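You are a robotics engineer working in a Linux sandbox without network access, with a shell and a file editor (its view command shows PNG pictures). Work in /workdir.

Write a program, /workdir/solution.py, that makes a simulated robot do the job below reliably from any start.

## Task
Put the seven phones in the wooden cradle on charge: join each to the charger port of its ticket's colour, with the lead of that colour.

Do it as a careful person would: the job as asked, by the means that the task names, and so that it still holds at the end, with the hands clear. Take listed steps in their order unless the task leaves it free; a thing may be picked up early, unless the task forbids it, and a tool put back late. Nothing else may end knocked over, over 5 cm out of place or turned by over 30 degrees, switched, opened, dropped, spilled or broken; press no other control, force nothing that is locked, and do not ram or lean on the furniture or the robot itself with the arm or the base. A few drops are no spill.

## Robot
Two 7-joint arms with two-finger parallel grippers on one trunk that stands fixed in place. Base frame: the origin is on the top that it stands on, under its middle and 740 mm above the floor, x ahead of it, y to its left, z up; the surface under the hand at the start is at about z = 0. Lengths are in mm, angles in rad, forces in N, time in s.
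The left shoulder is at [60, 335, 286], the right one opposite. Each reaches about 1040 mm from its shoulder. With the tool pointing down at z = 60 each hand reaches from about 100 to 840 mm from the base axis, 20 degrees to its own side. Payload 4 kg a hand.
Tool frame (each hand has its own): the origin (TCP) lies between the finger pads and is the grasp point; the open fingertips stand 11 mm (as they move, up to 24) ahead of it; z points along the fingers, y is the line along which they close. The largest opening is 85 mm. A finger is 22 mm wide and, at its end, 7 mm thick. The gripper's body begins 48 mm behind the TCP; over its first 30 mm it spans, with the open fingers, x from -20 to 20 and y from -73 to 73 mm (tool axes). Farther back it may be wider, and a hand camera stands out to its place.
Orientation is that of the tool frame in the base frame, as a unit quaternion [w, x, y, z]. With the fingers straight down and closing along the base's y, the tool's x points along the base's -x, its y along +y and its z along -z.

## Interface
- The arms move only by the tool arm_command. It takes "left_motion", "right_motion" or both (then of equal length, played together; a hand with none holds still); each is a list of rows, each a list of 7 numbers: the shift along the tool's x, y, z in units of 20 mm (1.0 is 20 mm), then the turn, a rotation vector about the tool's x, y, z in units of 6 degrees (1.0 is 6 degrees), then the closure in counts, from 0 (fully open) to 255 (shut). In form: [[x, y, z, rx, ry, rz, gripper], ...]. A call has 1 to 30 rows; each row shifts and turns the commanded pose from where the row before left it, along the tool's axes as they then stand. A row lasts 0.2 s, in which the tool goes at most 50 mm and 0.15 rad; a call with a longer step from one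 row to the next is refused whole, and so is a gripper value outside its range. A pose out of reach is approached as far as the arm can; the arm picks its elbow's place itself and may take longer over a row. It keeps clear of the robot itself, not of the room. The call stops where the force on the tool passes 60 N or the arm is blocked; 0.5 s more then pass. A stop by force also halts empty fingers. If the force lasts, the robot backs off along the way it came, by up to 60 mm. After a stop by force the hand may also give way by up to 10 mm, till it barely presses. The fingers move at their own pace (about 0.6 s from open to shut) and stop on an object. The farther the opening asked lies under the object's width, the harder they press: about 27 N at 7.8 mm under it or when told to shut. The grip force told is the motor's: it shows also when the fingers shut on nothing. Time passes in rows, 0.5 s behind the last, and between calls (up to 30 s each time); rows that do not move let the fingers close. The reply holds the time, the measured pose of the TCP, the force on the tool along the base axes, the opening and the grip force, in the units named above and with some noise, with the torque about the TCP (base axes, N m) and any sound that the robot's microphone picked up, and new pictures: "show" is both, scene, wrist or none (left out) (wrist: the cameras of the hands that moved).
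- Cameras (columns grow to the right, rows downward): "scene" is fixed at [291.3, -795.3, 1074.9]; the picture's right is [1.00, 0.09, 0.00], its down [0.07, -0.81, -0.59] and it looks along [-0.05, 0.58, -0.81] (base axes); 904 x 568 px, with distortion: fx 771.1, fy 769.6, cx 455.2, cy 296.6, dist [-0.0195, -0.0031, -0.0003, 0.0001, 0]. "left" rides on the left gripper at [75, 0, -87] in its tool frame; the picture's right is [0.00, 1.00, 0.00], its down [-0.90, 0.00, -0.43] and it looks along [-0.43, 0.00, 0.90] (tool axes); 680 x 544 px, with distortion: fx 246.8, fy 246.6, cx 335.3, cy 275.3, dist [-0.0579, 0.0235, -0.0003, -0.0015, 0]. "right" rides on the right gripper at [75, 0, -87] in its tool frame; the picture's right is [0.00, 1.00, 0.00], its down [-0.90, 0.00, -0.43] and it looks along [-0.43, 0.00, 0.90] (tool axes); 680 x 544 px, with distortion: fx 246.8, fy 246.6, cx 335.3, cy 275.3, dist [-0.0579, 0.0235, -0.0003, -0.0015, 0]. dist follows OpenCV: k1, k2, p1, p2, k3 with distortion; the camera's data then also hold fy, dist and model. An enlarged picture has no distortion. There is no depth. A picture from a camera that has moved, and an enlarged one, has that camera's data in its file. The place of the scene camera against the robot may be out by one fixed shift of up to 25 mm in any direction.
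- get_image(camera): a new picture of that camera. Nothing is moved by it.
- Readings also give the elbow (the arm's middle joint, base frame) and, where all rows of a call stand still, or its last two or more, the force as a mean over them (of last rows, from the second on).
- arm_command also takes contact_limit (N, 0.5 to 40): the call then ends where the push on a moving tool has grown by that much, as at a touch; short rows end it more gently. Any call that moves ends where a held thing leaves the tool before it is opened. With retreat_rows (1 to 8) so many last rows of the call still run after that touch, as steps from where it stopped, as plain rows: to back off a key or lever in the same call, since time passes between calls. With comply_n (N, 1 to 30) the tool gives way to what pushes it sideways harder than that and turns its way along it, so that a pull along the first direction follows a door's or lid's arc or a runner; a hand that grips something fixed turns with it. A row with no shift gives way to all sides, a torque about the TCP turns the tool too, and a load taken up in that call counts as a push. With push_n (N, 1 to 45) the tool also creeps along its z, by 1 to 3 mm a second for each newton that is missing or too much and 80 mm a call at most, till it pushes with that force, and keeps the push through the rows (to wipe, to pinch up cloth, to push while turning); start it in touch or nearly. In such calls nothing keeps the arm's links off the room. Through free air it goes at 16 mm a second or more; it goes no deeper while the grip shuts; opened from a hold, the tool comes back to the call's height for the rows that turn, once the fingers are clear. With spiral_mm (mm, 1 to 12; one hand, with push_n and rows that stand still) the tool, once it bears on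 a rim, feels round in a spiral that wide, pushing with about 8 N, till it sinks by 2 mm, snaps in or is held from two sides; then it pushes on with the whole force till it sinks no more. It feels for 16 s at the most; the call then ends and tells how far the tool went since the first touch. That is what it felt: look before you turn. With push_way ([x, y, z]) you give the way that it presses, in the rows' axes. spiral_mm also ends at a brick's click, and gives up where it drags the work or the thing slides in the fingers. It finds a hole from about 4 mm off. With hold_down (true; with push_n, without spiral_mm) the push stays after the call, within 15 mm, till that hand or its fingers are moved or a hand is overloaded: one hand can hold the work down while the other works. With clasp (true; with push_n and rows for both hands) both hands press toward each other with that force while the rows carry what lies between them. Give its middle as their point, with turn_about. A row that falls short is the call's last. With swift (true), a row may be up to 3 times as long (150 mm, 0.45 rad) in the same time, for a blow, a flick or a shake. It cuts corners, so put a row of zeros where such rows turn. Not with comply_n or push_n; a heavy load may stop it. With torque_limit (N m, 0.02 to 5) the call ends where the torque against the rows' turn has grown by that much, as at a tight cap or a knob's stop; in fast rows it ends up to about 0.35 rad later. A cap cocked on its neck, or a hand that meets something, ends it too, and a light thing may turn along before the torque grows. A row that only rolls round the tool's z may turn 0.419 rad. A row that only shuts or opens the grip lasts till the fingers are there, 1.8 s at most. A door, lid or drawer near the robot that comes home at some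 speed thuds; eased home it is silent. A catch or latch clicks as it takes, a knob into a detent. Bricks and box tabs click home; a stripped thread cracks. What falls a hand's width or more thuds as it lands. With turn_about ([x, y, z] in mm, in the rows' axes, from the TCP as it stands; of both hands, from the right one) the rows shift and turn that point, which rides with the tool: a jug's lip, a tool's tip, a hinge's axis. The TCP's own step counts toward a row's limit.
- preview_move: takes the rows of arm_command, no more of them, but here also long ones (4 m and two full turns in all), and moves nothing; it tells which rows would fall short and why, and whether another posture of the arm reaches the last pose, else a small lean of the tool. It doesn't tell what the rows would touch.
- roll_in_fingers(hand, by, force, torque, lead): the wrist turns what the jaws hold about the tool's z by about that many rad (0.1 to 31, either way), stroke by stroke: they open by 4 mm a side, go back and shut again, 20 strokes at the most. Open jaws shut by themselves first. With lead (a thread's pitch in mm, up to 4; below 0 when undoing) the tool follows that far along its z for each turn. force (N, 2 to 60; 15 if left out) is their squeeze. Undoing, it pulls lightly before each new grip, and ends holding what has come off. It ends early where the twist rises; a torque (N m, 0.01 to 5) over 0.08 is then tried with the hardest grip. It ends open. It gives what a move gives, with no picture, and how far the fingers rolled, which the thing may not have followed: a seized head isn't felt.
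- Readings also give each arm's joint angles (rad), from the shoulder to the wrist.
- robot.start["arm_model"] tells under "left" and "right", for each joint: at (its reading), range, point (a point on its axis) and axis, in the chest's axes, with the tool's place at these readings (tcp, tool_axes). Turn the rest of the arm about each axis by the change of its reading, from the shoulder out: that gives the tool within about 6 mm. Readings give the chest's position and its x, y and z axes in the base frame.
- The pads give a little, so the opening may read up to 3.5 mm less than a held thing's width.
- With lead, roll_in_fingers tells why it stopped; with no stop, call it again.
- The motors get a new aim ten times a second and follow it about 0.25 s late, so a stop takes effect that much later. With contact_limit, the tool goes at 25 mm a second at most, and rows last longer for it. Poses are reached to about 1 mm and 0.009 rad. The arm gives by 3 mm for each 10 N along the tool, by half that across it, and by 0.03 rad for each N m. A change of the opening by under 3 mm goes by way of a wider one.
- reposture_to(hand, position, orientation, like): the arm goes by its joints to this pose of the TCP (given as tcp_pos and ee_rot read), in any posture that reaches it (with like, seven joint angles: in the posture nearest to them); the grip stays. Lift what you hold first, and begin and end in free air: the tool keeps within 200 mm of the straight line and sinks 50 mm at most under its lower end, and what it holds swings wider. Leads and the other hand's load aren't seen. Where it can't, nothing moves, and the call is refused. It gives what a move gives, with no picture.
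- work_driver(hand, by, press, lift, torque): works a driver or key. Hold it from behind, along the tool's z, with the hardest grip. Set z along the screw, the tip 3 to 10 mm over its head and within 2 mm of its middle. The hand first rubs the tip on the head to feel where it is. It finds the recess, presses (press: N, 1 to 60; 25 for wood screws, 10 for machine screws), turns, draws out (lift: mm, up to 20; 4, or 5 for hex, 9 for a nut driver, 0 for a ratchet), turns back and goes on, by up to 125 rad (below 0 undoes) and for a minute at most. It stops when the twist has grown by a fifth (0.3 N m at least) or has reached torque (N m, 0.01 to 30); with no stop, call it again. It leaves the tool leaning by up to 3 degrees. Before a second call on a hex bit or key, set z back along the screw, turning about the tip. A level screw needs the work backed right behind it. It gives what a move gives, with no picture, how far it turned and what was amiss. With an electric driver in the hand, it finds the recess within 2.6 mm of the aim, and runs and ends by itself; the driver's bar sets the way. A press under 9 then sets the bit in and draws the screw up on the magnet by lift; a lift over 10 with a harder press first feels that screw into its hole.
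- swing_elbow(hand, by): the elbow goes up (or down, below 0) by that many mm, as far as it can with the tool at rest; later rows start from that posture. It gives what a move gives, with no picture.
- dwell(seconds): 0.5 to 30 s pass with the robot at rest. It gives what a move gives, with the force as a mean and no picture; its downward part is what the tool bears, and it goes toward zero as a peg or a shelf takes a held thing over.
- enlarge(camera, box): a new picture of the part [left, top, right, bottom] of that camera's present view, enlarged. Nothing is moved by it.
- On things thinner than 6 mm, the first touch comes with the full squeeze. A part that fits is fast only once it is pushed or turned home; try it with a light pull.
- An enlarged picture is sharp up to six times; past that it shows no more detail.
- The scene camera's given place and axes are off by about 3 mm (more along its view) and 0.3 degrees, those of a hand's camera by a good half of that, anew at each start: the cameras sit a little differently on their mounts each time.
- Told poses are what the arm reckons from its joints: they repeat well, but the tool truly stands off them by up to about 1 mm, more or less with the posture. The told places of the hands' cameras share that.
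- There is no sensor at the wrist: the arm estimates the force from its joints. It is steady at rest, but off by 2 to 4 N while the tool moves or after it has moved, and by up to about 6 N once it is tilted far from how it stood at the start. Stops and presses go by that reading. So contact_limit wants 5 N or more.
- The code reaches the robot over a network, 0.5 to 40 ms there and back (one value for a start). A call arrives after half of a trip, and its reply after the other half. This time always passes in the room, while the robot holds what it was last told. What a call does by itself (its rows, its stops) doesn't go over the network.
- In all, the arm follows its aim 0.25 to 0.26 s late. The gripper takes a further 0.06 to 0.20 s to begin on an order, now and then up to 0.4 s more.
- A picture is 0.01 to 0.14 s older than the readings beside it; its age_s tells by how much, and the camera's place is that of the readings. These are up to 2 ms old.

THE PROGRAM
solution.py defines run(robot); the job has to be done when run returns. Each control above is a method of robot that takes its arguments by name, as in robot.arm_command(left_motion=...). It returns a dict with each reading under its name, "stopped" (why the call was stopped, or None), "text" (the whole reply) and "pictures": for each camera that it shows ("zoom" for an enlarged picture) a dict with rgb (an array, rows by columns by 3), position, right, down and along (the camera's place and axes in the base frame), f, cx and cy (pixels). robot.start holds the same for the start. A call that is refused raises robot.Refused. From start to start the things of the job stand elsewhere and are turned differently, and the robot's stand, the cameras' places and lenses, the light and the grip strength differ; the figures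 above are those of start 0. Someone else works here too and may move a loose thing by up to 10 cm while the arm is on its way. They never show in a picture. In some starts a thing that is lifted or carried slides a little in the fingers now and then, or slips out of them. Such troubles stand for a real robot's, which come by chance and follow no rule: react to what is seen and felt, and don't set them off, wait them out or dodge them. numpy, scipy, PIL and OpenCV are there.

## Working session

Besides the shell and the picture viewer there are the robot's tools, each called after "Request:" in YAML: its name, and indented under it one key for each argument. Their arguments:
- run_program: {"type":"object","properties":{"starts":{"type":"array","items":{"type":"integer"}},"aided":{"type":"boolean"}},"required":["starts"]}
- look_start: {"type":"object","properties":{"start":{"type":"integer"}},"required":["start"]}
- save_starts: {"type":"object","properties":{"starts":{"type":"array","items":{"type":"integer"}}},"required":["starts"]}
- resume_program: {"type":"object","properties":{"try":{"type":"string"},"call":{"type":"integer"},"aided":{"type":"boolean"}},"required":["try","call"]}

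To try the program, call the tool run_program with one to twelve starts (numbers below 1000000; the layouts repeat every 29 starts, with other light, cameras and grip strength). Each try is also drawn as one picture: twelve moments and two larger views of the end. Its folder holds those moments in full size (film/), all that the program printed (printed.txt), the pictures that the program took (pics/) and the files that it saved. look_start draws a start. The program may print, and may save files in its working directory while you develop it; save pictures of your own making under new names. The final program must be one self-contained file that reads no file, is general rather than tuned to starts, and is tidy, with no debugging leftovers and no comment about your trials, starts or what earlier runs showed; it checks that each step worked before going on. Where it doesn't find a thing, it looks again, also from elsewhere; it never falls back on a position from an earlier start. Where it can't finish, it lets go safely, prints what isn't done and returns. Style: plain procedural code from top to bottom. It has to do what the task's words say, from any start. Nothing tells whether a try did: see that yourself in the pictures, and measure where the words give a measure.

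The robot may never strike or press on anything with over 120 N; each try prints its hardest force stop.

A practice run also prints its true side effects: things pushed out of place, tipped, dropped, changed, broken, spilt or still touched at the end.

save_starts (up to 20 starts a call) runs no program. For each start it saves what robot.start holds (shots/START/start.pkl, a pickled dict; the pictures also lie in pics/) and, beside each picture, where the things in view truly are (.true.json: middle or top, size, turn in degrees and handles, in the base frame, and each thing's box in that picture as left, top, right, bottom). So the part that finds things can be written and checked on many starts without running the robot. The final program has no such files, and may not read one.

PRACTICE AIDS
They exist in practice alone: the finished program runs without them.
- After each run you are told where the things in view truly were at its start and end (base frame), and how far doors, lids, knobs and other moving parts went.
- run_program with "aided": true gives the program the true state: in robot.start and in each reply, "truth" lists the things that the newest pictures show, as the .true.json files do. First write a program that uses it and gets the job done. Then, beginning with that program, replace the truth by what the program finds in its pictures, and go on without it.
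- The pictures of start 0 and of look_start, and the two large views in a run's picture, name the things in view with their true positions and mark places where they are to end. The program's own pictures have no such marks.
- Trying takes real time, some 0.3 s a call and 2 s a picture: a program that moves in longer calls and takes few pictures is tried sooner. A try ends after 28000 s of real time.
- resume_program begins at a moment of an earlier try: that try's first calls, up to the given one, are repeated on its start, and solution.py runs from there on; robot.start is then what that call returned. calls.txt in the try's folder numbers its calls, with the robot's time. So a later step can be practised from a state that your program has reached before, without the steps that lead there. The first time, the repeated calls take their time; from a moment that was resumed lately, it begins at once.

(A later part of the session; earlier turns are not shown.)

```bash
cd /workdir; cat src/20_pictures.py src/40_survey.py
```

```text
# ---------------------------------------------------------------- geometry

def attitude(yaw=0.0, pitch=0.0, roll=0.0):
    """Axes of a plug or port: x points ahead, z up; a positive pitch raises the nose."""
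    return Rotation.from_euler("ZYX", [yaw, -pitch, roll]).as_matrix()


def angles_of(axes):
    yaw, dip, roll = Rotation.from_matrix(axes).as_euler("ZYX")
    return yaw, -dip, roll


def wrapped(angle, period=2 * np.pi):
    return (angle + period / 2) % period - period / 2


def project(pic, points):
    rel = np.asarray(points, float) - pic["position"]
    depth = np.maximum(rel @ pic["along"], 1.0)
    x, y = rel @ pic["right"] / depth, rel @ pic["down"] / depth
    if pic.get("dist") is not None:
        k1, k2, p1, p2, k3 = pic["dist"]
        r2 = x * x + y * y
        gain = 1 + r2 * (k1 + r2 * (k2 + r2 * k3))
        x, y = (x * gain + 2 * p1 * x * y + p2 * (r2 + 2 * x * x),
                y * gain + 2 * p2 * x * y + p1 * (r2 + 2 * y * y))
    return np.stack([pic["cx"] + pic["f"] * x, pic["cy"] + pic.get("fy", pic["f"]) * y], -1)


def sample(image, pixels, smooth=True, outside=0):
    """Values of an image at an array of (column, row) places."""
    flat = np.asarray(pixels, np.float32).reshape(-1, 2)
    count = len(flat)
    table = np.resize(flat, (count // 512 + 1, 512, 2))
    values = cv2.remap(image, table, None, cv2.INTER_LINEAR if smooth else cv2.INTER_NEAREST,
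                       borderValue=outside)
    return values.reshape(-1, *image.shape[2:])[:count].reshape(*np.shape(pixels)[:-1], *image.shape[2:])


def grid(origin, first, second, first_steps, second_steps):
    """Points of a plane: rows run along the first axis, columns along the second."""
    return (np.asarray(origin, float) + np.asarray(first_steps)[:, None, None] * np.asarray(first)
            + np.asarray(second_steps)[None, :, None] * np.asarray(second))


def pixels_per_mm(pic, point):
    return pic["f"] / max((point - pic["position"]) @ pic["along"], 1.0)


# ---------------------------------------------------------------- colours

def bench_colour(rgb):
    """Middle colour of the green bench top in a picture, or None if little of it shows."""
    small = rgb[::4, ::4].astype(np.float32) / 255
    hue, saturation, value = cv2.split(cv2.cvtColor(small, cv2.COLOR_RGB2HSV))
    bench = (hue > 120) & (hue < 185) & (saturation > 0.2) & (saturation < 0.48) & (value > 0.18)
    return np.median(small[bench], 0) if bench.mean() > 0.04 else None


def chroma(rgb, colour):
    return rgb[..., 1] - rgb[..., 2] if colour == "green" else np.ptp(rgb, axis=2)


def with_glare(vivid, pale):
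    """A mask of vivid pixels, together with the pale patches of which they make up a fair share."""
    _, parts = cv2.connectedComponents(np.uint8(pale | vivid))
    shares = np.bincount(parts.ravel(), vivid.ravel()) / np.maximum(np.bincount(parts.ravel()), 1)
    return vivid | (shares > 0.12)[parts]


def add_colours(pic, balance):
    """Adds to a picture its colour-balanced channels and what each pixel shows: a lead colour, BENCH or 0."""
    raw, bench = pic["rgb"].astype(np.float32) / 255, bench_colour(pic["rgb"])
    level = float((bench * balance).max()) if bench is not None else 0.42
    rgb = raw * balance.astype(np.float32)
    # An overexposed channel of a vivid colour is taken to be as bright as the bench's brightness suggests.
    top = max(np.percentile(raw[::2, ::2], 99.95), 0.92)
    clipped = np.clip((raw - np.float32(top - 0.06)) / 0.05, 0, 1) * (raw.min(2, keepdims=True) < 0.73)
    clipped[..., 1] *= raw[..., 2] < 0.75
    restored = rgb + clipped * np.maximum(np.float32(1.45 * level) - rgb, 0)
    rgb, restored = (cv2.GaussianBlur(image, (0, 0), 0.7) for image in (rgb, restored))
    hue, saturation, value = cv2.split(cv2.cvtColor(restored, cv2.COLOR_RGB2HSV))
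    labels = BENCH * ((hue > 120) & (hue < 185) & (saturation > 0.15) & (value > 0.3 * level)).astype(np.uint8)
    labels[(saturation < 0.2) & (value > min(1.3 * level, 0.84))] = number_of("white")
    for colour, (middle, spread, least) in HUES.items():
        near = (np.abs(wrapped(hue - middle, 360)) < spread) & (value > 0.4 * level)
        mask = near & ((saturation > least) | (chroma(rgb, colour) > 0.4 * level))
        if colour != "green":
            mask = with_glare(mask, near & (saturation > 0.17) & (value > level))
        if colour in ("orange", "yellow"):
            # The blurred rims of redder leads have these hues too.
            cross = cv2.getStructuringElement(cv2.MORPH_CROSS, (3, 3))
            mask = cv2.morphologyEx(np.uint8(mask), cv2.MORPH_OPEN, cross) > 0
        labels[mask] = number_of(colour)
    pic.update(balanced=rgb, grey=rgb.mean(2), hue=hue, saturation=saturation, labels=labels)


def number_of(colour):
    return COLOURS.index(colour) + 1


def labels_at(pic, points):
    return sample(pic["labels"], project(pic, points), smooth=False)


def colour_strength(pic, colour):
    """An image that is bright where the picture has the given lead colour."""
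    rgb = pic["balanced"]
    if colour == "white":
        return rgb.min(2)
    middle, spread, _ = HUES[colour]
    excess = np.maximum(np.abs(wrapped(pic["hue"] - middle, 360)) - spread, 0)
    return (np.maximum(chroma(rgb, colour), 0) * np.exp(-(excess / 10) ** 2)).astype(np.float32)


# ---------------------------------------------------------------- fitting known shapes to pictures

def edge_offsets(image, pixels, normals, reach, line):
    """Along each normal: where the image falls most steeply, or with line, where a thin bright line lies."""
    steps = np.arange(-np.ceil(reach) - 4, np.ceil(reach) + 4.1, 0.5)
    along = normals[:, ::-1] * [1, -1]
    profiles = np.mean([sample(image, (pixels + k * along)[:, None] + steps[:, None] * normals[:, None],
                               outside=np.nan) for k in (-1.5, 0, 1.5)], 0)
    response = np.nan_to_num(-gaussian_filter1d(profiles, 3.2 if line else 2.0, order=2 if line else 1))
    inside = np.abs(steps) <= reach
    best = np.argmax(response * inside * (1 - 0.5 * (steps / reach) ** 2), 1).clip(1, len(steps) - 2)
    before, peak, after = (response[np.arange(len(best)), best + k] for k in (-1, 0, 1))
    is_peak = (peak >= before) & (peak >= after) & (peak > 0)
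    between = 0.25 * (after - before) / np.maximum(2 * peak - before - after, 1e-9)
    return steps[best] + between * is_peak, peak * is_peak


def fit_shape(views, outline, centre, axes, spread, reaches, line=False):
    """Moves a rigid shape until its outline lies on the edges in the (picture, image) views.

    spread tells how far the first guess may be off: three shifts and three turns in its own axes.
    Returns the centre, the axes and the share of the outline that lies on an edge.
    """
    def placed(x):
        return centre + axes @ x[:3], axes @ Rotation.from_rotvec(x[3:]).as_matrix()

    def misses(x):
        c, a = placed(x)
        return np.concatenate([((project(pic, c + points @ a.T) - goals) * normals).sum(1)
                               for pic, points, goals, normals in matches])

    x, spread, share = np.zeros(6), np.asarray(spread, float), 0.0
    for reach in reaches:
        matches, weights = [], []
        c, a = placed(x)
        for pic, image in views:
            points, normals = outline(pic, c, a)
            pixels = project(pic, c + points @ a.T)
            offsets, strength = edge_offsets(image, pixels, normals, max(reach * pixels_per_mm(pic, c), 2), line)
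            matches.append((pic, points, pixels + offsets[:, None] * normals, normals))
            weights.append(np.clip(strength / max(np.percentile(strength, 70), 1e-4) * 2 - 0.3, 0, 1))
        weights = np.concatenate(weights)
        tolerance = max(0.3 * reach * pixels_per_mm(views[0][0], c), 0.8)
        for _ in range(3):
            miss = misses(x)
            slopes = np.stack([(misses(x + 1e-3 * step) - miss) / 1e-3 for step in np.diag(spread)], 1)
            trust = weights / (1 + (miss / tolerance) ** 2) * 40 / len(miss)
            x -= spread * np.linalg.solve(slopes.T @ (slopes * trust[:, None]) + np.eye(6),
                                          slopes.T @ (trust * miss) + x / spread)
        near = max(0.4 * pixels_per_mm(views[0][0], c), 1.2)
        share = np.mean((weights > 0.1) * np.exp(-(misses(x) / near) ** 2))
    return *placed(x), share


def stroke_outline(strokes, spacing):
    """Outline of straight strokes, each a start, an end and a direction toward its darker side."""
    points, sides = [], []
    for start, end, side in strokes:
        count = int(np.linalg.norm(np.subtract(end, start)) / spacing) + 2
        points.append(np.linspace(start, end, count))
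        sides.append(np.tile(side, (count, 1)))
    runs = np.concatenate([np.gradient(p, axis=0) for p in points])
    points, sides = np.concatenate(points), np.concatenate(sides)

    def outline(pic, centre, axes):
        here, ahead, beside = (project(pic, centre + (points + 0.1 * d) @ axes.T) for d in (0, runs, sides))
        normals = (ahead - here)[:, ::-1] * [1, -1]
        normals *= np.sign(((beside - here) * normals).sum(1))[:, None]
        return points, normals / np.linalg.norm(normals, axis=1)[:, None]
    return outline


def best_shift(pic, image, outline, centre, axes, first, second, line=False):
    """The sum of one of the first and one of the second shifts that best puts an outline on the image's edges."""
    points, normals = outline(pic, centre, axes)
    points = centre + points @ axes.T
    pixels, scale = project(pic, points), pixels_per_mm(pic, centre)
    soft = cv2.GaussianBlur(image, (0, 0), max(0.15 * scale, 0.7))
    gap = max((0.8 if line else 0.4) * scale, 1.8) * normals
    one, two = (project(pic, points + shifts[:, None]) - pixels for shifts in (first, second))
    moved = pixels + one[:, None] + two[None]
    inner, outer = sample(soft, moved - gap), sample(soft, moved + gap)
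    contrast = sample(soft, moved) - np.maximum(inner, outer) if line else inner - outer
    scores = np.clip(contrast, -0.02, 0.06).mean(2) / 0.06
    i, j = np.unravel_index(np.argmax(scores), scores.shape)
    return first[i] + second[j], scores[i, j]


def steps_along(direction, reach, step):
    return np.arange(-reach, reach + 0.01, step)[:, None] * direction


# ---------------------------------------------------------------- the cameras and the ports

def finger_outline(width):
    """Edges of the finger pads on the camera's side, in the tool's frame."""
    strokes = []
    for s in (-1, 1):
        inner, outer = s * (width / 2 + 1.5), s * (width / 2 + 6.5)
        strokes += [((11, inner, -11), (11, inner, 18), -s * Y), ((11, outer, -11), (11, outer, 9), s * Y)]
        strokes += 3 * [((11, inner + 0.7 * s, -13.2), (11, outer - 0.7 * s, -13.2), -Z),
                        ((11, outer + 0.7 * s, 11.4), (11, outer + 3.7 * s, 11.4), -Z)]
    return stroke_outline(strokes, 1.0)


def fit_fingers(pic, position, axes, width):
    """How far the fingers appear off their true place, in the tool's frame, and how well they fit."""
    ray = position - pic["position"]
    starts = []
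    for depth in steps_along(ray / np.linalg.norm(ray), 10, 2.5):
        offset, score = best_shift(pic, pic["grey"], finger_outline(width), position + depth, axes,
                                   steps_along(pic["right"], 8, 0.4), steps_along(pic["down"], 10, 0.4))
        starts.append((score, position + depth + offset))
    start = max(starts, key=lambda found: found[0])[1]
    fits = [fit_shape([(pic, pic["grey"])], finger_outline(width + error), start, axes,
                      [5, 5, 5, 1e-4, 1e-4, 1e-4], [1.2, 0.8, 0.5, 0.4]) for error in np.arange(-0.4, 0.41, 0.1)]
    centre, _, share = max(fits, key=lambda fit: fit[2])
    return (centre - position) @ axes, share


def calibrate_camera(hand):
    """Takes the camera's colour cast from the bench and the error of its place from the fingers."""
    set_opening(hand, 18.5)
    for x, y, least in ((250, 200, 0.7), (220, 150, 0.6), (280, 250, 0.5)):
        travel(hand, np.array([x, hand.side * y, 130.0]), tool_axes(), rest=3)
        pic = look_at(hand, hand.position + hand.axes @ (11, 0, 3), 68)
        bench = bench_colour(pic["rgb"])
        if bench is not None:
            hand.balance = (bench[2] / bench[0] / BENCH_BLUENESS) ** np.array([0.5, 0, -0.5])
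        error, share = fit_fingers(pic, hand.position, hand.axes, hand.width)
        if share > least:
            hand.camera_error = hand.camera_error + error
            set_opening(hand, 85)
            return
    raise Setback(f"the {hand.name} camera does not show its fingers clearly")


def colour_marks(pic, row):
    """Hues (None for white) and places of the patches that have the size of a row's marks at their height."""
    points = grid(row.top * Z, X, Y, np.arange(200, 680.0), np.arange(-500, 500.0))
    labels, hues, saturation, grey = (sample(pic[name], project(pic, points), smooth=False)
                                      for name in ("labels", "hue", "saturation", "grey"))
    masks = {colour: labels == number_of(colour) for colour in COLOURS}
    masks["pale"] = (saturation > 0.17) & (grey > 0.65)
    marks = []
    for colour, mask in masks.items():
        mask = cv2.morphologyEx(np.uint8(mask), cv2.MORPH_OPEN, np.ones((9, 9), np.uint8))
        count, parts, stats, middles = cv2.connectedComponentsWithStats(mask)
        for part in range(1, count):
            (_, _, across, deep, area), (j, i) = stats[part], middles[part].round().astype(int)
            if row.area[0] < area < row.area[1] and area > 0.6 * across * deep and across > 0.5 * row.pitch:
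                hue = None if colour == "white" else np.median((hues[parts == part] + 40) % 360 - 40)
                marks.append((hue, points[i, j]))
    return marks


def line_up(marks, pitch):
    """Finds the marks that form an even row; returns its middle, its yaw and each colour's offset, or None."""
    places, best = np.array([place for _, place in marks]), [[]]
    coloured = np.array([hue is not None for hue, _ in marks])
    for start, end in itertools.permutations(places, 2):
        if end[1] - start[1] > 5 * pitch and abs(np.linalg.norm(end - start) - 6 * pitch) < 0.2 * pitch:
            slots = [np.flatnonzero(coloured & (np.linalg.norm(places - slot, axis=1) < 0.2 * pitch))
                     for slot in np.linspace(start, end, 7)]
            best = max(best, slots, key=lambda found: sum(len(members) > 0 for members in found))
    filled = [slot for slot, members in enumerate(best) if len(members)]
    if len(filled) != len(COLOURS) - 1:
        return None
    hues = np.array([np.median([marks[member][0] for member in best[slot]]) for slot in filled])
    errors = hues[:, None] - [middle for middle, _, _ in HUES.values()]
    chosen, colours = linear_sum_assignment(errors ** 2)
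    if np.abs(errors[chosen, colours]).max() > 35:
        return None
    slots = {list(HUES)[colour]: slot - 3 for slot, colour in zip(filled, colours)}
    stride, middle = np.polyfit(list(slots.values()), [np.median(places[best[slot]], 0) for slot in filled], 1)
    slots["white"] = -sum(slots.values())
    return middle, np.arctan2(-stride[0], stride[1]), {colour: pitch * slot for colour, slot in slots.items()}


def frame_outline(size, offsets=(0,)):
    """Outline of the light frames round ports that stand side by side."""
    y, z = np.array(size) / 2
    strokes = []
    for offset, s in itertools.product(offsets, (-1, 1)):
        strokes += [((0, offset - y + 1, s * z), (0, offset + y - 1, s * z), Z),
                    ((0, offset + s * y, 1.2 - z), (0, offset + s * y, z - 1.2), Y)]
        strokes += strokes[-1:]
    return stroke_outline(strokes, 0.5 * len(offsets) ** 0.5)


def fit_row(pics, row, centre, axes):
    """Refines a row of ports by its frames; returns its centre, its axes and how well it fits."""
    def outline(pic, c, a):
        offsets = row.pitch * np.arange(-3, 4)
        columns = project(pic, c + offsets[:, None] * a[:, 1])[:, 0]
        return frame_outline(row.frame, offsets[np.abs(columns / pic["grey"].shape[1] - 0.5) < 0.48])(pic, c, a)

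    starts = [best_shift(pic, pic["grey"], outline, centre, axes, steps_along(axes[:, 0], 16, 0.5),
                         steps_along(axes[:, 1], 7, 0.5), line=True)[0] for pic in pics]
    return fit_shape([(pic, pic["grey"]) for pic in pics], outline, centre + np.mean(starts, 0), axes,
                     [3, 3, 2, 0.004, 1e-4, 0.02], [2.5, 1.8, 1.2, 1.0, 1.0], line=True)


def find_rows(hands):
    """Looks for the charger's labels and the phones' tickets, from new places until both rows are seen."""
    marks, rows = {kind: [] for kind in ROWS}, {}
    for x, y, z, pitch in ((420, 140, 220, 0.1), (480, 170, 230, 0.0), (300, 200, 170, 0.45), (400, 100, 280, 0.2)):
        for hand in hands:
            travel(hand, np.array([x, hand.side * y, z], float), tool_axes(pitch=pitch), rest=2)
            pic = look(hand)
            for kind, row in ROWS.items():
                marks[kind] += colour_marks(pic, row)
        rows = {kind: line_up(marks[kind], row.pitch) for kind, row in ROWS.items()}
        if all(rows.values()):
            return rows
    raise Setback("the charger's labels or the phones' tickets were not found")


def find_ports(hands):
    """Returns the centre and the axes of the port for each (colour, kind of plug)."""
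    ports = {}
    for kind, (middle, yaw, offsets) in find_rows(hands).items():
        row, axes = ROWS[kind], attitude(yaw)
        centre = at_height(middle - row.behind * axes[:, 0], row.height)
        for back in (40, 70, 20):
            pics = []
            for hand in hands:
                spot = centre + hand.side * 1.8 * row.pitch * axes[:, 1]
                travel(hand, at_height(spot - back * X + hand.side * 30 * Y, 130), tool_axes(pitch=0.3), rest=2)
                pics.append(look_at(hand, spot, 3.4 * row.pitch))
            found, found_axes, share = fit_row(pics, row, centre, axes)
            if share > 0.3:
                break
        else:
            raise Setback(f"the ports for the {kind} plugs were not found")
        for colour, offset in offsets.items():
            ports[colour, kind] = SimpleNamespace(centre=at_height(found + offset * found_axes[:, 1], row.height),
                                                  axes=attitude(angles_of(found_axes)[0]))
    return ports
```

```bash
cd /workdir; cat src/50_plugs.py; w/build.sh final; cp solution.py w/final_049.py
```

```text
# ---------------------------------------------------------------- finding plugs

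def body_outline(size):
    """Outline of a plug's rounded body, without the stretch where the cable leaves it."""
    inner = size / 2 - ROUNDING

    def outline(pic, centre, axes):
        eye, strokes = (pic["position"] - centre) @ axes, []
        for k, si, sj in itertools.product(range(3), (-1, 1), (-1, 1)):
            i, j = (k + 1) % 3, (k + 2) % 3
            if (si * eye[i] > inner[i]) != (sj * eye[j] > inner[j]):
                edge, middle = np.eye(3)[k], np.zeros(3)
                middle[[i, j]] = si * inner[i], sj * inner[j]
                side = np.cross(edge, middle - eye)
                side *= np.sign(side @ middle) / np.linalg.norm(side)
                middle += ROUNDING * side
                strokes.append((middle - (inner[k] - 0.5) * edge, middle + (inner[k] - 0.5) * edge, side))
                strokes += strokes[-1:] * (k == 1)
        points, normals = stroke_outline(strokes, 0.7)(pic, centre, axes)
        pixels = project(pic, centre + points @ axes.T)
        tail = project(pic, centre - (size[0] / 2 + np.arange(1, 12))[:, None] * axes[:, 0])
        free = np.linalg.norm(pixels[:, None] - tail, axis=2).min(1) > 3.1 * pixels_per_mm(pic, centre)
        return points[free], normals[free]
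    return outline


def plug_pattern(kind):
    """Points of a plug's middle plane, with weights: above zero where its colour must show, below where not."""
    half_length, half_width = BODY[kind][:2] / 2
    parts = [(np.linspace(-1, 1, 7) * (half_length - 2), np.linspace(-1, 1, 5) * (half_width - 1.5), 0.75),
             (-half_length - np.arange(2, 19, 2), [0], 0.25),
             (np.linspace(-1, 1, 5) * (half_length - 3), [-half_width - 2.5, half_width + 2.5], -0.35),
             (-half_length - np.array([3.5, 6, 9]), [-6, 6], -0.3),
             (half_length + TIP[kind] + np.array([4, 7]), [-3, 0, 3], -0.1),
             (half_length + np.array([2.5, 5]), [-half_width - 0.5, half_width + 0.5], -0.1)]
    points = [list(itertools.product(xs, ys)) for xs, ys, _ in parts]
    weights = [np.full(len(p), part[2] / len(p)) for p, part in zip(points, parts)]
    return np.concatenate(points), np.concatenate(weights)


def plugs_in_mask(mask, points, colour):
    """Guesses at plugs in a level grid of points 1 mm apart, of which the mask tells those that have the colour."""
    thickness = cv2.distanceTransform(np.uint8(mask), cv2.DIST_L2, 5)
    count, blobs = cv2.connectedComponents(np.uint8(thickness > 4))
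    yaws, image, guesses = np.radians(np.arange(-180, 180, 6)), mask.astype(np.float32), []
    turns = np.array([attitude(yaw)[:2, :2] for yaw in yaws])
    for blob in range(1, count):
        middles = np.argwhere(blobs == blob)
        if len(middles) > 900:
            continue
        for kind in BODY:
            pattern, weights = plug_pattern(kind)
            places = middles[:, None, None] + pattern @ turns.transpose(0, 2, 1)
            scores = sample(image, places[..., ::-1]) @ weights
            for _ in range(2):
                m, t = np.unravel_index(np.argmax(scores), scores.shape)
                guesses.append(SimpleNamespace(colour=colour, kind=kind, centre=points[tuple(middles[m])],
                                               axes=attitude(yaws[t]), score=scores[m, t]))
                scores[np.linalg.norm(middles - middles[m], axis=1) < 9] = 0
    return guesses


def distinct(guesses, least):
    """The best guess at each place, best first."""
    kept = []
    for guess in sorted(guesses, key=lambda g: -g.score):
        apart = [np.any(np.abs((guess.centre - k.centre)[:2] @ k.axes[:2, :2]) > (20, 9)) for k in kept]
        if guess.score > least and all(apart):
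            kept.append(guess)
    return kept


def fit_plug(pics, guess):
    """Fits both kinds of body near a guess and returns the plug that fits best."""
    views = [(pic, colour_strength(pic, guess.colour)) for pic in pics]
    fits = []
    for kind, roll in itertools.product(BODY, (0, -1.1, 1.1, np.pi / 2)):
        centre, axes, share = fit_shape(views, body_outline(BODY[kind]), guess.centre, guess.axes @ attitude(roll=roll),
                                        [3, 3, 4, 0.3, 0.2, 0.15], [3, 2, 1.2, 0.8, 0.6])
        fits.append(SimpleNamespace(colour=guess.colour, kind=kind, centre=centre, axes=axes,
                                    score=share - 0.06 * abs(roll)))
    return max(fits, key=lambda fit: fit.score)


def patch(spot, reach, height):
    steps = np.arange(-reach, reach + 0.1)
    return grid(at_height(spot, height), X, Y, steps, steps)


def plugs_in_views(job, pics, colour, spot):
    """The loose plugs of a colour that close views of a spot show; one that stands on edge may need a margin."""
    for margin in (0, 1.5):
        guesses = []
        for height in (4, 9, 14, 20, 26, 32, 38, 45):
            points = patch(spot, 70, height)
            mask = np.all([labels_at(pic, points) == number_of(colour) for pic in pics], 0)
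            guesses += plugs_in_mask(grown(mask, margin) & ~in_furniture(job, points), points, colour)
        plugs = distinct([fit_plug(pics, guess) for guess in distinct(guesses, 0.45)[:3]], 0.22)
        if plugs:
            break
    taken = [job.ports[key].centre - 12 * X for key in job.seated] + [job.ports[colour, "wide"].centre + (12, 0, 17)]
    return [plug for plug in plugs if all(np.linalg.norm(plug.centre - place) > 14 for place in taken)]


def clutter_in_views(job, pics, spot):
    """Balls that fill the cables and plugs round a spot: their centres, radii and colour numbers.

    The arcs of the finished leads, which hang above the bench, are listed apart.
    """
    heights = np.arange(0.5, 90, 1.5)
    steps = np.arange(-66, 66.1, 1.5)
    points = grid(at_height(spot, 0), X, Y, steps, steps)[:, :, None] + heights[:, None] * Z
    radii, numbers, crests = [], [], []
    for pic in pics:
        inside = sum(cv2.distanceTransform(np.uint8(pic["labels"] == n), cv2.DIST_L2, 5) for n in range(1, BENCH))
        pixels, scale = project(pic, points), pixels_per_mm(pic, spot)
        disc = cv2.getStructuringElement(cv2.MORPH_ELLIPSE, (2 * int(1.8 * scale) + 1,) * 2)
        crests.append(sample(cv2.dilate(inside, disc) - inside, pixels, outside=99) < scale)
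        radii.append(sample(inside, pixels) * ((points - pic["position"]) @ pic["along"]) / pic["f"])
        numbers.append(sample(pic["labels"], pixels, smooth=False, outside=BENCH + 1))
    # A place may lie outside one of the side views.
    shown = np.array(numbers) <= BENCH
    agreed = (np.sum(np.equal(numbers, numbers[-1]), 0) == shown.sum(0)) & (shown.sum(0) > 1)
    radius = np.min(radii, 0, where=shown, initial=99) * agreed
    chosen = (radius > 0.8) & (radius >= maximum_filter1d(radius, 11)) & ((np.sum(crests, 0) > 1) | (heights < 6))
    # Small clusters in the air come of chance overlaps; a cable just above the bench gives way down to it.
    clusters, _ = label(maximum_filter(chosen, 3))
    chosen &= (np.bincount(clusters[chosen], minlength=clusters.max() + 1)[clusters] > 14) | (heights < 10)
    points[..., 2] = np.where(heights < 6, np.minimum(heights, radius), heights)
    finished = chosen & np.isin(numbers[-1], [number_of(colour) for colour in COLOURS if not loose_ends(job, colour)])
    arcs = finished & (heights > 15) & np.isin(clusters, clusters[finished & (heights > 27)])
    chosen &= ~arcs
    return SimpleNamespace(points=points[chosen], radii=radius[chosen], numbers=numbers[-1][chosen], arcs=points[arcs])
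1390 solution.py
```

Request:
run_program:
  starts: [222,225,229,217,216,207,208,209,211,212,213,214]
  aided: false

```text
start 222: the program ran to its end; ended at 1024 s after 639 calls; force stops 0; side effects: none; picture: runs/049_start222/film.png
truly, at the start (base frame, mm): blue charging lead middle [199.0, 67.0, 3.0]; blue wide plug middle [295.0, 71.0, 5.0], turned -99.0 degrees; blue narrow plug middle [289.0, 34.0, 4.0], turned -99.0 degrees; yellow charging lead middle [169.0, 243.0, 2.0]; yellow wide plug middle [264.0, 265.0, 4.0], turned -88.0 degrees; yellow narrow plug middle [264.0, 225.0, 4.0], turned -88.0 degrees; red charging lead middle [232.0, 112.0, 3.0]; red wide plug middle [314.0, 167.0, 4.0], turned -66.0 degrees; red narrow plug middle [326.0, 131.0, 4.0], turned -67.0 degrees; white charging lead middle [175.0, -111.0, 2.0]; white wide plug middle [267.0, -79.0, 4.0], turned -83.0 degrees; white narrow plug middle [271.0, -119.0, 4.0], turned -83.0 degrees; green charging lead middle [197.0, -197.0, 2.0]; green wide plug middle [286.0, -155.0, 4.0], turned -77.0 degrees; green narrow plug middle [294.0, -194.0, 4.0], turned -77.0 degrees; purple charging lead middle [206.0, -16.0, 2.0]
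truly, at the end (base frame, mm): blue charging lead middle [295.0, 158.0, 50.0]; blue wide plug middle [338.0, 80.0, 26.0], turned -90.0 degrees; blue narrow plug middle [407.0, 208.0, 73.0], turned -90.0 degrees; yellow charging lead middle [300.0, 103.0, 29.0]; yellow wide plug middle [338.0, 130.0, 26.0], turned -91.0 degrees; yellow narrow plug middle [407.0, 131.0, 73.0], turned -90.0 degrees; red charging lead middle [293.0, 35.0, 57.0]; red wide plug middle [339.0, -20.0, 26.0], turned -90.0 degrees; red narrow plug middle [407.0, 56.0, 73.0], turned -90.0 degrees; white charging lead middle [301.0, -11.0, 28.0]; white wide plug middle [339.0, 30.0, 26.0], turned -90.0 degrees; white narrow plug middle [407.0, -20.0, 74.0], turned -90.0 degrees; green charging lead middle [292.0, -118.0, 59.0]; green wide plug middle [339.0, -170.0, 26.0], turned -90.0 degrees; green narrow plug middle [407.0, -96.0, 73.0], turned -90.0 degrees; purple charging lead middle [292.0, -134.0, 30.0]
Setback: stopped in row 12 (left hand): the held thing left the tool; the commanded pose is now the measured one

start 225: the program ran to its end; ended at 1184 s after 701 calls; force stops 0; side effects: none; picture: runs/049_start225/film.png
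truly, at the start (base frame, mm): blue charging lead middle [219.0, 22.0, 2.0]; blue wide plug middle [316.0, 26.0, 4.0], turned -99.0 degrees; blue narrow plug middle [309.0, -13.0, 4.0], turned -99.0 degrees; yellow charging lead middle [142.0, 131.0, 2.0]; yellow wide plug middle [231.0, 172.0, 4.0], turned -77.0 degrees; yellow narrow plug middle [239.0, 133.0, 4.0], turned -77.0 degrees; red charging lead middle [217.0, 101.0, 2.0]; red wide plug middle [314.0, 127.0, 4.0], turned -97.0 degrees; red narrow plug middle [308.0, 88.0, 4.0], turned -97.0 degrees; white charging lead middle [233.0, -178.0, 2.0]; white wide plug middle [315.0, -126.0, 4.0], turned -69.0 degrees; white narrow plug middle [328.0, -164.0, 4.0], turned -69.0 degrees; green charging lead middle [219.0, -239.0, 2.0]; green wide plug middle [310.0, -204.0, 4.0], turned -82.0 degrees; green narrow plug middle [315.0, -244.0, 4.0], turned -82.0 degrees; purple charging lead middle [200.0, -70.0, 2.0]
truly, at the end (base frame, mm): blue charging lead middle [295.0, 108.0, 50.0]; blue wide plug middle [339.0, 30.0, 26.0], turned -90.0 degrees; blue narrow plug middle [407.0, 158.0, 73.0], turned -90.0 degrees; yellow charging lead middle [301.0, 53.0, 29.0]; yellow wide plug middle [339.0, 80.0, 26.0], turned -90.0 degrees; yellow narrow plug middle [407.0, 82.0, 73.0], turned -89.0 degrees; red charging lead middle [295.0, -34.0, 71.0]; red wide plug middle [339.0, -70.0, 26.0], turned -90.0 degrees; red narrow plug middle [407.0, 6.0, 73.0], turned -90.0 degrees; white charging lead middle [295.0, -57.0, 28.0]; white wide plug middle [339.0, -20.0, 26.0], turned -90.0 degrees; white narrow plug middle [407.0, -70.0, 73.0], turned -90.0 degrees; green wide plug middle [339.0, -220.0, 26.0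], turned -90.0 degrees; purple charging lead middle [292.0, -183.0, 30.0]; purple wide plug middle [339.0, -120.0, 26.0], turned -90.0 degrees; purple narrow plug middle [407.0, -221.0, 73.0], turned -91.0 degrees

start 229: the program ran to its end; ended at 1051 s after 628 calls; force stops 0; side effects: none; picture: runs/049_start229/film.png
truly, at the start (base frame, mm): blue charging lead middle [240.0, 109.0, 3.0]; blue wide plug middle [336.0, 128.0, 5.0], turned -91.0 degrees; blue narrow plug middle [335.0, 88.0, 4.0], turned -91.0 degrees; yellow charging lead middle [372.0, 352.0, 2.0]; yellow wide plug middle [463.0, 317.0, 4.0], turned -123.0 degrees; yellow narrow plug middle [441.0, 284.0, 4.0], turned -123.0 degrees; red charging lead middle [263.0, 155.0, 3.0]; red wide plug middle [345.0, 206.0, 4.0], turned -69.0 degrees; red narrow plug middle [358.0, 169.0, 4.0], turned -70.0 degrees; white charging lead middle [250.0, -46.0, 2.0]; white wide plug middle [346.0, -26.0, 4.0], turned -90.0 degrees; white narrow plug middle [344.0, -66.0, 4.0], turned -90.0 degrees; green charging lead middle [232.0, -134.0, 2.0]; green wide plug middle [326.0, -107.0, 4.0], turned -86.0 degrees; green narrow plug middle [328.0, -147.0, 4.0], turned -86.0 degrees; purple charging lead middle [205.0, 35.0, 2.0]
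truly, at the end (base frame, mm): blue charging lead middle [345.0, 208.0, 51.0]; blue wide plug middle [388.0, 130.0, 27.0], turned -90.0 degrees; blue narrow plug middle [457.0, 258.0, 73.0], turned -90.0 degrees; yellow charging lead middle [350.0, 153.0, 29.0]; yellow wide plug middle [388.0, 180.0, 26.0], turned -90.0 degrees; yellow narrow plug middle [457.0, 182.0, 73.0], turned -89.0 degrees; red charging lead middle [343.0, 86.0, 57.0]; red wide plug middle [388.0, 30.0, 26.0], turned -90.0 degrees; red narrow plug middle [457.0, 106.0, 73.0], turned -90.0 degrees; white charging lead middle [352.0, 39.0, 29.0]; white wide plug middle [388.0, 80.0, 26.0], turned -90.0 degrees; white narrow plug middle [457.0, 29.0, 74.0], turned -90.0 degrees; green charging lead middle [342.0, -68.0, 60.0]; green wide plug middle [389.0, -120.0, 26.0], turned -90.0 degrees; green narrow plug middle [457.0, -46.0, 73.0], turned -90.0 degrees; purple charging lead middle [342.0, -83.0, 30.0]

start 217: the program ran to its end; ended at 961 s after 576 calls; force stops 0; side effects: none; picture: runs/049_start217/film.png
truly, at the start (base frame, mm): blue charging lead middle [250.0, 206.0, 2.0]; blue wide plug middle [344.0, 230.0, 4.0], turned -87.0 degrees; blue narrow plug middle [345.0, 190.0, 4.0], turned -87.0 degrees; yellow charging lead middle [281.0, 346.0, 3.0]; yellow wide plug middle [362.0, 409.0, 4.0], turned -59.0 degrees; yellow narrow plug middle [367.0, 373.0, 4.0], turned -57.0 degrees; red charging lead middle [259.0, 287.0, 3.0]; red wide plug middle [349.0, 298.0, 5.0], turned -99.0 degrees; red narrow plug middle [358.0, 271.0, 4.0], turned -91.0 degrees; white charging lead middle [189.0, 70.0, 2.0]; white wide plug middle [286.0, 76.0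, 4.0], turned -98.0 degrees; white narrow plug middle [280.0, 37.0, 4.0], turned -98.0 degrees; green charging lead middle [182.0, 8.0, 2.0]; green wide plug middle [279.0, -4.0, 4.0], turned -109.0 degrees; green narrow plug middle [265.0, -42.0, 4.0], turned -109.0 degrees; purple charging lead middle [227.0, 148.0, 2.0]
truly, at the end (base frame, mm): blue charging lead middle [345.0, 308.0, 50.0]; blue wide plug middle [389.0, 230.0, 26.0], turned -90.0 degrees; blue narrow plug middle [457.0, 358.0, 73.0], turned -90.0 degrees; yellow charging lead middle [351.0, 252.0, 29.0]; yellow wide plug middle [389.0, 280.0, 26.0], turned -90.0 degrees; yellow narrow plug middle [458.0, 281.0, 73.0], turned -90.0 degrees; red charging lead middle [342.0, 185.0, 58.0]; red wide plug middle [388.0, 130.0, 27.0], turned -90.0 degrees; red narrow plug middle [457.0, 206.0, 73.0], turned -90.0 degrees; white charging lead middle [345.0, 143.0, 28.0]; white wide plug middle [389.0, 180.0, 26.0], turned -90.0 degrees; white narrow plug middle [457.0, 130.0, 73.0], turned -91.0 degrees; green charging lead middle [342.0, 31.0, 60.0]; green wide plug middle [389.0, -20.0, 26.0], turned -90.0 degrees; green narrow plug middle [457.0, 54.0, 73.0], turned -90.0 degrees; purple charging lead middle [341.0, 17.0, 31.0]

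start 216: the program ran to its end; ended at 969 s after 575 calls; force stops 0; side effects: none; picture: runs/049_start216/film.png
truly, at the start (base frame, mm): blue charging lead middle [200.0, 156.0, 2.0]; blue wide plug middle [295.0, 176.0, 4.0], turned -90.0 degrees; blue narrow plug middle [294.0, 136.0, 4.0], turned -90.0 degrees; yellow charging lead middle [241.0, 400.0, 2.0]; yellow wide plug middle [330.0, 359.0, 4.0], turned -127.0 degrees; yellow narrow plug middle [305.0, 327.0, 4.0], turned -127.0 degrees; red charging lead middle [206.0, 254.0, 2.0]; red wide plug middle [303.0, 261.0, 4.0], turned -97.0 degrees; red narrow plug middle [297.0, 222.0, 4.0], turned -97.0 degrees; white charging lead middle [224.0, 7.0, 2.0]; white wide plug middle [321.0, 20.0, 4.0], turned -94.0 degrees; white narrow plug middle [316.0, -20.0, 4.0], turned -94.0 degrees; green charging lead middle [202.0, -82.0, 2.0]; green wide plug middle [296.0, -53.0, 4.0], turned -85.0 degrees; green narrow plug middle [298.0, -93.0, 4.0], turned -85.0 degrees; purple charging lead middle [199.0, 73.0, 2.0]
truly, at the end (base frame, mm): blue charging lead middle [295.0, 258.0, 51.0]; blue wide plug middle [338.0, 180.0, 26.0], turned -90.0 degrees; blue narrow plug middle [408.0, 308.0, 73.0], turned -90.0 degrees; yellow charging lead middle [301.0, 203.0, 29.0]; yellow wide plug middle [339.0, 230.0, 26.0], turned -90.0 degrees; yellow narrow plug middle [407.0, 232.0, 73.0], turned -90.0 degrees; red charging lead middle [293.0, 135.0, 57.0]; red wide plug middle [339.0, 80.0, 26.0], turned -90.0 degrees; red narrow plug middle [408.0, 156.0, 73.0], turned -90.0 degrees; white charging lead middle [301.0, 89.0, 28.0]; white wide plug middle [339.0, 130.0, 26.0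], turned -90.0 degrees; white narrow plug middle [407.0, 80.0, 74.0], turned -90.0 degrees; green charging lead middle [292.0, -19.0, 60.0]; green wide plug middle [339.0, -70.0, 26.0], turned -90.0 degrees; green narrow plug middle [407.0, 4.0, 73.0], turned -90.0 degrees; purple charging lead middle [291.0, -33.0, 30.0]

start 207: the program ran to its end; ended at 945 s after 574 calls; force stops 0; side effects: none; picture: runs/049_start207/film.png
truly, at the start (base frame, mm): blue charging lead middle [226.0, 36.0, 2.0]; blue wide plug middle [316.0, 73.0, 4.0], turned -79.0 degrees; blue narrow plug middle [323.0, 33.0, 4.0], turned -79.0 degrees; yellow charging lead middle [251.0, 237.0, 3.0]; yellow wide plug middle [342.0, 273.0, 4.0], turned -80.0 degrees; yellow narrow plug middle [346.0, 233.0, 4.0], turned -79.0 degrees; red charging lead middle [206.0, 192.0, 3.0]; red wide plug middle [299.0, 168.0, 5.0], turned -117.0 degrees; red narrow plug middle [282.0, 131.0, 4.0], turned -116.0 degrees; white charging lead middle [219.0, -79.0, 2.0]; white wide plug middle [317.0, -74.0, 4.0], turned -98.0 degrees; white narrow plug middle [310.0, -113.0, 4.0], turned -98.0 degrees; green charging lead middle [151.0, -197.0, 2.0]; green wide plug middle [239.0, -155.0, 4.0], turned -77.0 degrees; green narrow plug middle [247.0, -195.0, 4.0], turned -77.0 degrees; purple charging lead middle [200.0, -20.0, 2.0]
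truly, at the end (base frame, mm): blue charging lead middle [295.0, 158.0, 50.0]; blue wide plug middle [339.0, 80.0, 26.0], turned -90.0 degrees; blue narrow plug middle [407.0, 208.0, 73.0], turned -90.0 degrees; yellow charging lead middle [301.0, 103.0, 29.0]; yellow wide plug middle [339.0, 130.0, 26.0], turned -90.0 degrees; yellow narrow plug middle [407.0, 132.0, 73.0], turned -90.0 degrees; red charging lead middle [291.0, 34.0, 58.0]; red wide plug middle [338.0, -20.0, 26.0], turned -90.0 degrees; red narrow plug middle [407.0, 56.0, 73.0], turned -90.0 degrees; white charging lead middle [301.0, -11.0, 28.0]; white wide plug middle [339.0, 30.0, 26.0], turned -90.0 degrees; white narrow plug middle [407.0, -20.0, 74.0], turned -90.0 degrees; green charging lead middle [292.0, -118.0, 60.0]; green wide plug middle [339.0, -170.0, 26.0], turned -90.0 degrees; green narrow plug middle [407.0, -96.0, 73.0], turned -90.0 degrees; purple charging lead middle [292.0, -133.0, 30.0]

start 208: the program ran to its end; ended at 1235 s after 751 calls; force stops 0; side effects: none; picture: runs/049_start208/film.png
truly, at the start (base frame, mm): blue charging lead middle [221.0, 10.0, 2.0]; blue wide plug middle [317.0, 27.0, 4.0], turned -91.0 degrees; blue narrow plug middle [315.0, -13.0, 4.0], turned -91.0 degrees; yellow charging lead middle [168.0, 110.0, 3.0]; yellow wide plug middle [241.0, 176.0, 4.0], turned -58.0 degrees; yellow narrow plug middle [259.0, 141.0, 4.0], turned -59.0 degrees; red charging lead middle [163.0, 54.0, 2.0]; red wide plug middle [251.0, 95.0, 4.0], turned -75.0 degrees; red narrow plug middle [260.0, 58.0, 4.0], turned -77.0 degrees; white charging lead middle [197.0, -148.0, 2.0]; white wide plug middle [292.0, -124.0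, 4.0], turned -88.0 degrees; white narrow plug middle [292.0, -164.0, 4.0], turned -88.0 degrees; green charging lead middle [172.0, -235.0, 2.0]; green wide plug middle [265.0, -205.0, 4.0], turned -84.0 degrees; green narrow plug middle [268.0, -244.0, 4.0], turned -84.0 degrees; purple charging lead middle [193.0, -75.0, 2.0]
truly, at the end (base frame, mm): blue charging lead middle [295.0, 108.0, 48.0]; blue wide plug middle [339.0, 30.0, 26.0], turned -90.0 degrees; blue narrow plug middle [407.0, 157.0, 72.0], turned -90.0 degrees; yellow charging lead middle [301.0, 53.0, 29.0]; yellow wide plug middle [338.0, 80.0, 26.0], turned -90.0 degrees; yellow narrow plug middle [407.0, 82.0, 72.0], turned -89.0 degrees; red charging lead middle [293.0, -15.0, 57.0]; red wide plug middle [339.0, -70.0, 26.0], turned -90.0 degrees; red narrow plug middle [408.0, 6.0, 73.0], turned -90.0 degrees; white charging lead middle [301.0, -61.0, 28.0]; white wide plug middle [339.0, -20.0, 26.0], turned -90.0 degrees; white narrow plug middle [407.0, -70.0, 74.0], turned -90.0 degrees; green charging lead middle [292.0, -168.0, 60.0]; green wide plug middle [339.0, -220.0, 26.0], turned -90.0 degrees; green narrow plug middle [407.0, -147.0, 73.0], turned -90.0 degrees; purple charging lead middle [291.0, -183.0, 31.0]
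Setback: the grip on the blue lead missed
Setback: the grip on the blue lead missed
Setback: the grip on the blue lead missed
Setback: the grip on the blue lead missed

start 209: the program ran to its end; ended at 1121 s after 664 calls; force stops 0; side effects: none; picture: runs/049_start209/film.png
truly, at the start (base frame, mm): blue charging lead middle [195.0, 84.0, 4.0]; blue wide plug middle [282.0, 128.0, 4.0], turned -75.0 degrees; blue narrow plug middle [290.0, 91.0, 4.0], turned -73.0 degrees; yellow charging lead middle [206.0, 233.0, 3.0]; yellow wide plug middle [292.0, 288.0, 4.0], turned -66.0 degrees; yellow narrow plug middle [295.0, 250.0, 4.0], turned -65.0 degrees; red charging lead middle [247.0, 185.0, 3.0]; red wide plug middle [341.0, 203.0, 4.0], turned -91.0 degrees; red narrow plug middle [343.0, 163.0, 4.0], turned -91.0 degrees; white charging lead middle [239.0, -41.0, 2.0]; white wide plug middle [336.0, -26.0, 4.0], turned -93.0 degrees; white narrow plug middle [333.0, -66.0, 4.0], turned -93.0 degrees; green charging lead middle [240.0, -120.0, 2.0]; green wide plug middle [336.0, -103.0, 4.0], turned -92.0 degrees; green narrow plug middle [334.0, -143.0, 4.0], turned -92.0 degrees; purple charging lead middle [256.0, 55.0, 2.0]
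truly, at the end (base frame, mm): blue charging lead middle [345.0, 207.0, 51.0]; blue wide plug middle [389.0, 130.0, 26.0], turned -90.0 degrees; blue narrow plug middle [458.0, 258.0, 73.0], turned -90.0 degrees; yellow charging lead middle [348.0, 156.0, 29.0]; yellow wide plug middle [388.0, 180.0, 26.0], turned -90.0 degrees; yellow narrow plug middle [457.0, 181.0, 73.0], turned -89.0 degrees; red charging lead middle [342.0, 84.0, 59.0]; red wide plug middle [389.0, 30.0, 26.0], turned -90.0 degrees; red narrow plug middle [458.0, 106.0, 73.0], turned -90.0 degrees; white charging lead middle [352.0, 39.0, 29.0]; white wide plug middle [389.0, 80.0, 26.0], turned -90.0 degrees; white narrow plug middle [457.0, 29.0, 74.0], turned -90.0 degrees; green charging lead middle [342.0, -72.0, 64.0]; green wide plug middle [388.0, -120.0, 26.0], turned -90.0 degrees; green narrow plug middle [457.0, -46.0, 73.0], turned -90.0 degrees; purple charging lead middle [340.0, -82.0, 34.0]

start 211: the program ran to its end; ended at 964 s after 576 calls; force stops 0; side effects: none; picture: runs/049_start211/film.png
truly, at the start (base frame, mm): blue charging lead middle [223.0, 62.0, 2.0]; blue wide plug middle [320.0, 73.0, 4.0], turned -95.0 degrees; blue narrow plug middle [315.0, 33.0, 4.0], turned -95.0 degrees; yellow charging lead middle [279.0, 238.0, 2.0]; yellow wide plug middle [368.0, 279.0, 4.0], turned -77.0 degrees; yellow narrow plug middle [375.0, 240.0, 4.0], turned -77.0 degrees; red charging lead middle [174.0, 143.0, 2.0]; red wide plug middle [271.0, 151.0, 4.0], turned -97.0 degrees; red narrow plug middle [265.0, 112.0, 4.0], turned -97.0 degrees; white charging lead middle [237.0, -93.0, 2.0]; white wide plug middle [333.0, -75.0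, 4.0], turned -91.0 degrees; white narrow plug middle [330.0, -115.0, 4.0], turned -91.0 degrees; green charging lead middle [181.0, -188.0, 2.0]; green wide plug middle [275.0, -162.0, 4.0], turned -87.0 degrees; green narrow plug middle [276.0, -202.0, 4.0], turned -87.0 degrees; purple charging lead middle [251.0, -31.0, 2.0]
truly, at the end (base frame, mm): blue charging lead middle [345.0, 158.0, 50.0]; blue wide plug middle [389.0, 80.0, 26.0], turned -90.0 degrees; blue narrow plug middle [458.0, 208.0, 73.0], turned -90.0 degrees; yellow charging lead middle [351.0, 103.0, 29.0]; yellow wide plug middle [388.0, 130.0, 26.0], turned -90.0 degrees; yellow narrow plug middle [457.0, 132.0, 73.0], turned -89.0 degrees; red charging lead middle [343.0, 35.0, 57.0]; red wide plug middle [389.0, -20.0, 26.0], turned -90.0 degrees; red narrow plug middle [457.0, 56.0, 73.0], turned -90.0 degrees; white charging lead middle [351.0, -11.0, 29.0]; white wide plug middle [389.0, 30.0, 26.0], turned -90.0 degrees; white narrow plug middle [457.0, -20.0, 74.0], turned -90.0 degrees; green charging lead middle [342.0, -118.0, 60.0]; green wide plug middle [389.0, -170.0, 26.0], turned -90.0 degrees; purple charging lead middle [342.0, -134.0, 30.0]; purple wide plug middle [388.0, -70.0, 26.0], turned -90.0 degrees

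start 212: the program ran to its end; ended at 1025 s after 614 calls; force stops 0; side effects: none; picture: runs/049_start212/film.png
truly, at the start (base frame, mm): blue charging lead middle [219.0, 56.0, 2.0]; blue wide plug middle [315.0, 73.0, 4.0], turned -92.0 degrees; blue narrow plug middle [312.0, 33.0, 4.0], turned -92.0 degrees; yellow charging lead middle [153.0, 177.0, 2.0]; yellow wide plug middle [239.0, 226.0, 4.0], turned -70.0 degrees; yellow narrow plug middle [246.0, 190.0, 4.0], turned -68.0 degrees; red charging lead middle [215.0, 124.0, 2.0]; red wide plug middle [309.0, 144.0, 4.0], turned -87.0 degrees; red narrow plug middle [311.0, 107.0, 4.0], turned -92.0 degrees; white charging lead middle [161.0, -50.0, 2.0]; white wide plug middle [255.0, -79.0, 4.0], turned -119.0 degrees; white narrow plug middle [234.0, -113.0, 4.0], turned -119.0 degrees; green charging lead middle [219.0, -202.0, 2.0]; green wide plug middle [301.0, -149.0, 4.0], turned -69.0 degrees; green narrow plug middle [314.0, -187.0, 4.0], turned -69.0 degrees; purple charging lead middle [237.0, -96.0, 4.0]
truly, at the end (base frame, mm): blue charging lead middle [295.0, 158.0, 50.0]; blue wide plug middle [339.0, 80.0, 26.0], turned -90.0 degrees; blue narrow plug middle [407.0, 208.0, 73.0], turned -90.0 degrees; yellow charging lead middle [301.0, 103.0, 29.0]; yellow wide plug middle [338.0, 130.0, 26.0], turned -90.0 degrees; yellow narrow plug middle [407.0, 132.0, 73.0], turned -90.0 degrees; red charging lead middle [293.0, 35.0, 57.0]; red wide plug middle [339.0, -20.0, 26.0], turned -90.0 degrees; red narrow plug middle [407.0, 56.0, 73.0], turned -90.0 degrees; white charging lead middle [301.0, -11.0, 28.0]; white wide plug middle [339.0, 30.0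, 26.0], turned -90.0 degrees; white narrow plug middle [407.0, -20.0, 74.0], turned -90.0 degrees; green charging lead middle [291.0, -127.0, 64.0]; green wide plug middle [339.0, -170.0, 26.0], turned -90.0 degrees; green narrow plug middle [407.0, -96.0, 73.0], turned -90.0 degrees; purple charging lead middle [288.0, -127.0, 35.0]

start 213: the program ran to its end; ended at 1028 s after 625 calls; force stops 0; side effects: none; picture: runs/049_start213/film.png
truly, at the start (base frame, mm): blue charging lead middle [219.0, 115.0, 3.0]; blue wide plug middle [316.0, 122.0, 5.0], turned -98.0 degrees; blue narrow plug middle [312.0, 86.0, 4.0], turned -97.0 degrees; yellow charging lead middle [208.0, 274.0, 2.0]; yellow wide plug middle [303.0, 296.0, 4.0], turned -89.0 degrees; yellow narrow plug middle [303.0, 256.0, 4.0], turned -89.0 degrees; red charging lead middle [265.0, 167.0, 2.0]; red wide plug middle [349.0, 218.0, 4.0], turned -71.0 degrees; red narrow plug middle [360.0, 179.0, 4.0], turned -71.0 degrees; white charging lead middle [195.0, -53.0, 3.0]; white wide plug middle [290.0, -33.0, 4.0], turned -90.0 degrees; white narrow plug middle [289.0, -73.0, 4.0], turned -91.0 degrees; green charging lead middle [268.0, -67.0, 2.0]; green wide plug middle [366.0, -64.0, 4.0], turned -100.0 degrees; green narrow plug middle [357.0, -103.0, 4.0], turned -100.0 degrees; purple charging lead middle [258.0, -8.0, 2.0]
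truly, at the end (base frame, mm): blue charging lead middle [345.0, 208.0, 50.0]; blue wide plug middle [389.0, 130.0, 26.0], turned -90.0 degrees; blue narrow plug middle [457.0, 258.0, 73.0], turned -90.0 degrees; yellow charging lead middle [351.0, 153.0, 29.0]; yellow wide plug middle [388.0, 180.0, 26.0], turned -90.0 degrees; yellow narrow plug middle [457.0, 182.0, 73.0], turned -90.0 degrees; red charging lead middle [343.0, 84.0, 58.0]; red wide plug middle [388.0, 30.0, 26.0], turned -90.0 degrees; red narrow plug middle [457.0, 105.0, 73.0], turned -90.0 degrees; white charging lead middle [345.0, 43.0, 28.0]; white wide plug middle [388.0, 80.0, 26.0], turned -90.0 degrees; white narrow plug middle [457.0, 31.0, 73.0], turned -91.0 degrees; green charging lead middle [341.0, -89.0, 66.0]; green wide plug middle [389.0, -120.0, 26.0], turned -90.0 degrees; green narrow plug middle [457.0, -47.0, 73.0], turned -90.0 degrees; purple charging lead middle [342.0, -81.0, 34.0]

start 214: the program ran to its end; ended at 1297 s after 738 calls; force stops 0; side effects: none; picture: runs/049_start214/film.png
truly, at the start (base frame, mm): blue charging lead middle [253.0, 97.0, 2.0]; blue wide plug middle [348.0, 120.0, 4.0], turned -88.0 degrees; blue narrow plug middle [348.0, 80.0, 4.0], turned -88.0 degrees; yellow charging lead middle [264.0, 275.0, 3.0]; yellow wide plug middle [358.0, 303.0, 4.0], turned -86.0 degrees; yellow narrow plug middle [358.0, 264.0, 4.0], turned -86.0 degrees; red charging lead middle [265.0, 221.0, 3.0]; red wide plug middle [361.0, 215.0, 5.0], turned -106.0 degrees; red narrow plug middle [352.0, 176.0, 4.0], turned -106.0 degrees; white charging lead middle [270.0, -50.0, 2.0]; white wide plug middle [365.0,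 -27.0, 4.0], turned -89.0 degrees; white narrow plug middle [365.0, -69.0, 4.0], turned -89.0 degrees; green charging lead middle [276.0, -73.0, 6.0]; green wide plug middle [366.0, -101.0, 5.0], turned -113.0 degrees; green narrow plug middle [365.0, -53.0, 5.0], turned -71.0 degrees; purple charging lead middle [272.0, 32.0, 2.0]
truly, at the end (base frame, mm): blue charging lead middle [345.0, 208.0, 51.0]; blue wide plug middle [388.0, 130.0, 26.0], turned -90.0 degrees; blue narrow plug middle [458.0, 258.0, 73.0], turned -90.0 degrees; yellow charging lead middle [351.0, 152.0, 28.0]; yellow wide plug middle [388.0, 180.0, 26.0], turned -90.0 degrees; yellow narrow plug middle [458.0, 181.0, 73.0], turned -90.0 degrees; red charging lead middle [342.0, 85.0, 57.0]; red wide plug middle [388.0, 30.0, 26.0], turned -90.0 degrees; red narrow plug middle [457.0, 106.0, 73.0], turned -90.0 degrees; white charging lead middle [355.0, 40.0, 26.0]; white wide plug middle [388.0, 80.0, 26.0], turned -90.0 degrees; white narrow plug middle [457.0, 29.0, 74.0], turned -90.0 degrees; green charging lead middle [350.0, -70.0, 68.0]; green wide plug middle [389.0, -120.0, 26.0], turned 90.0 degrees; green narrow plug middle [457.0, -46.0, 73.0], turned 90.0 degrees; purple charging lead middle [341.0, -84.0, 32.0]
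```

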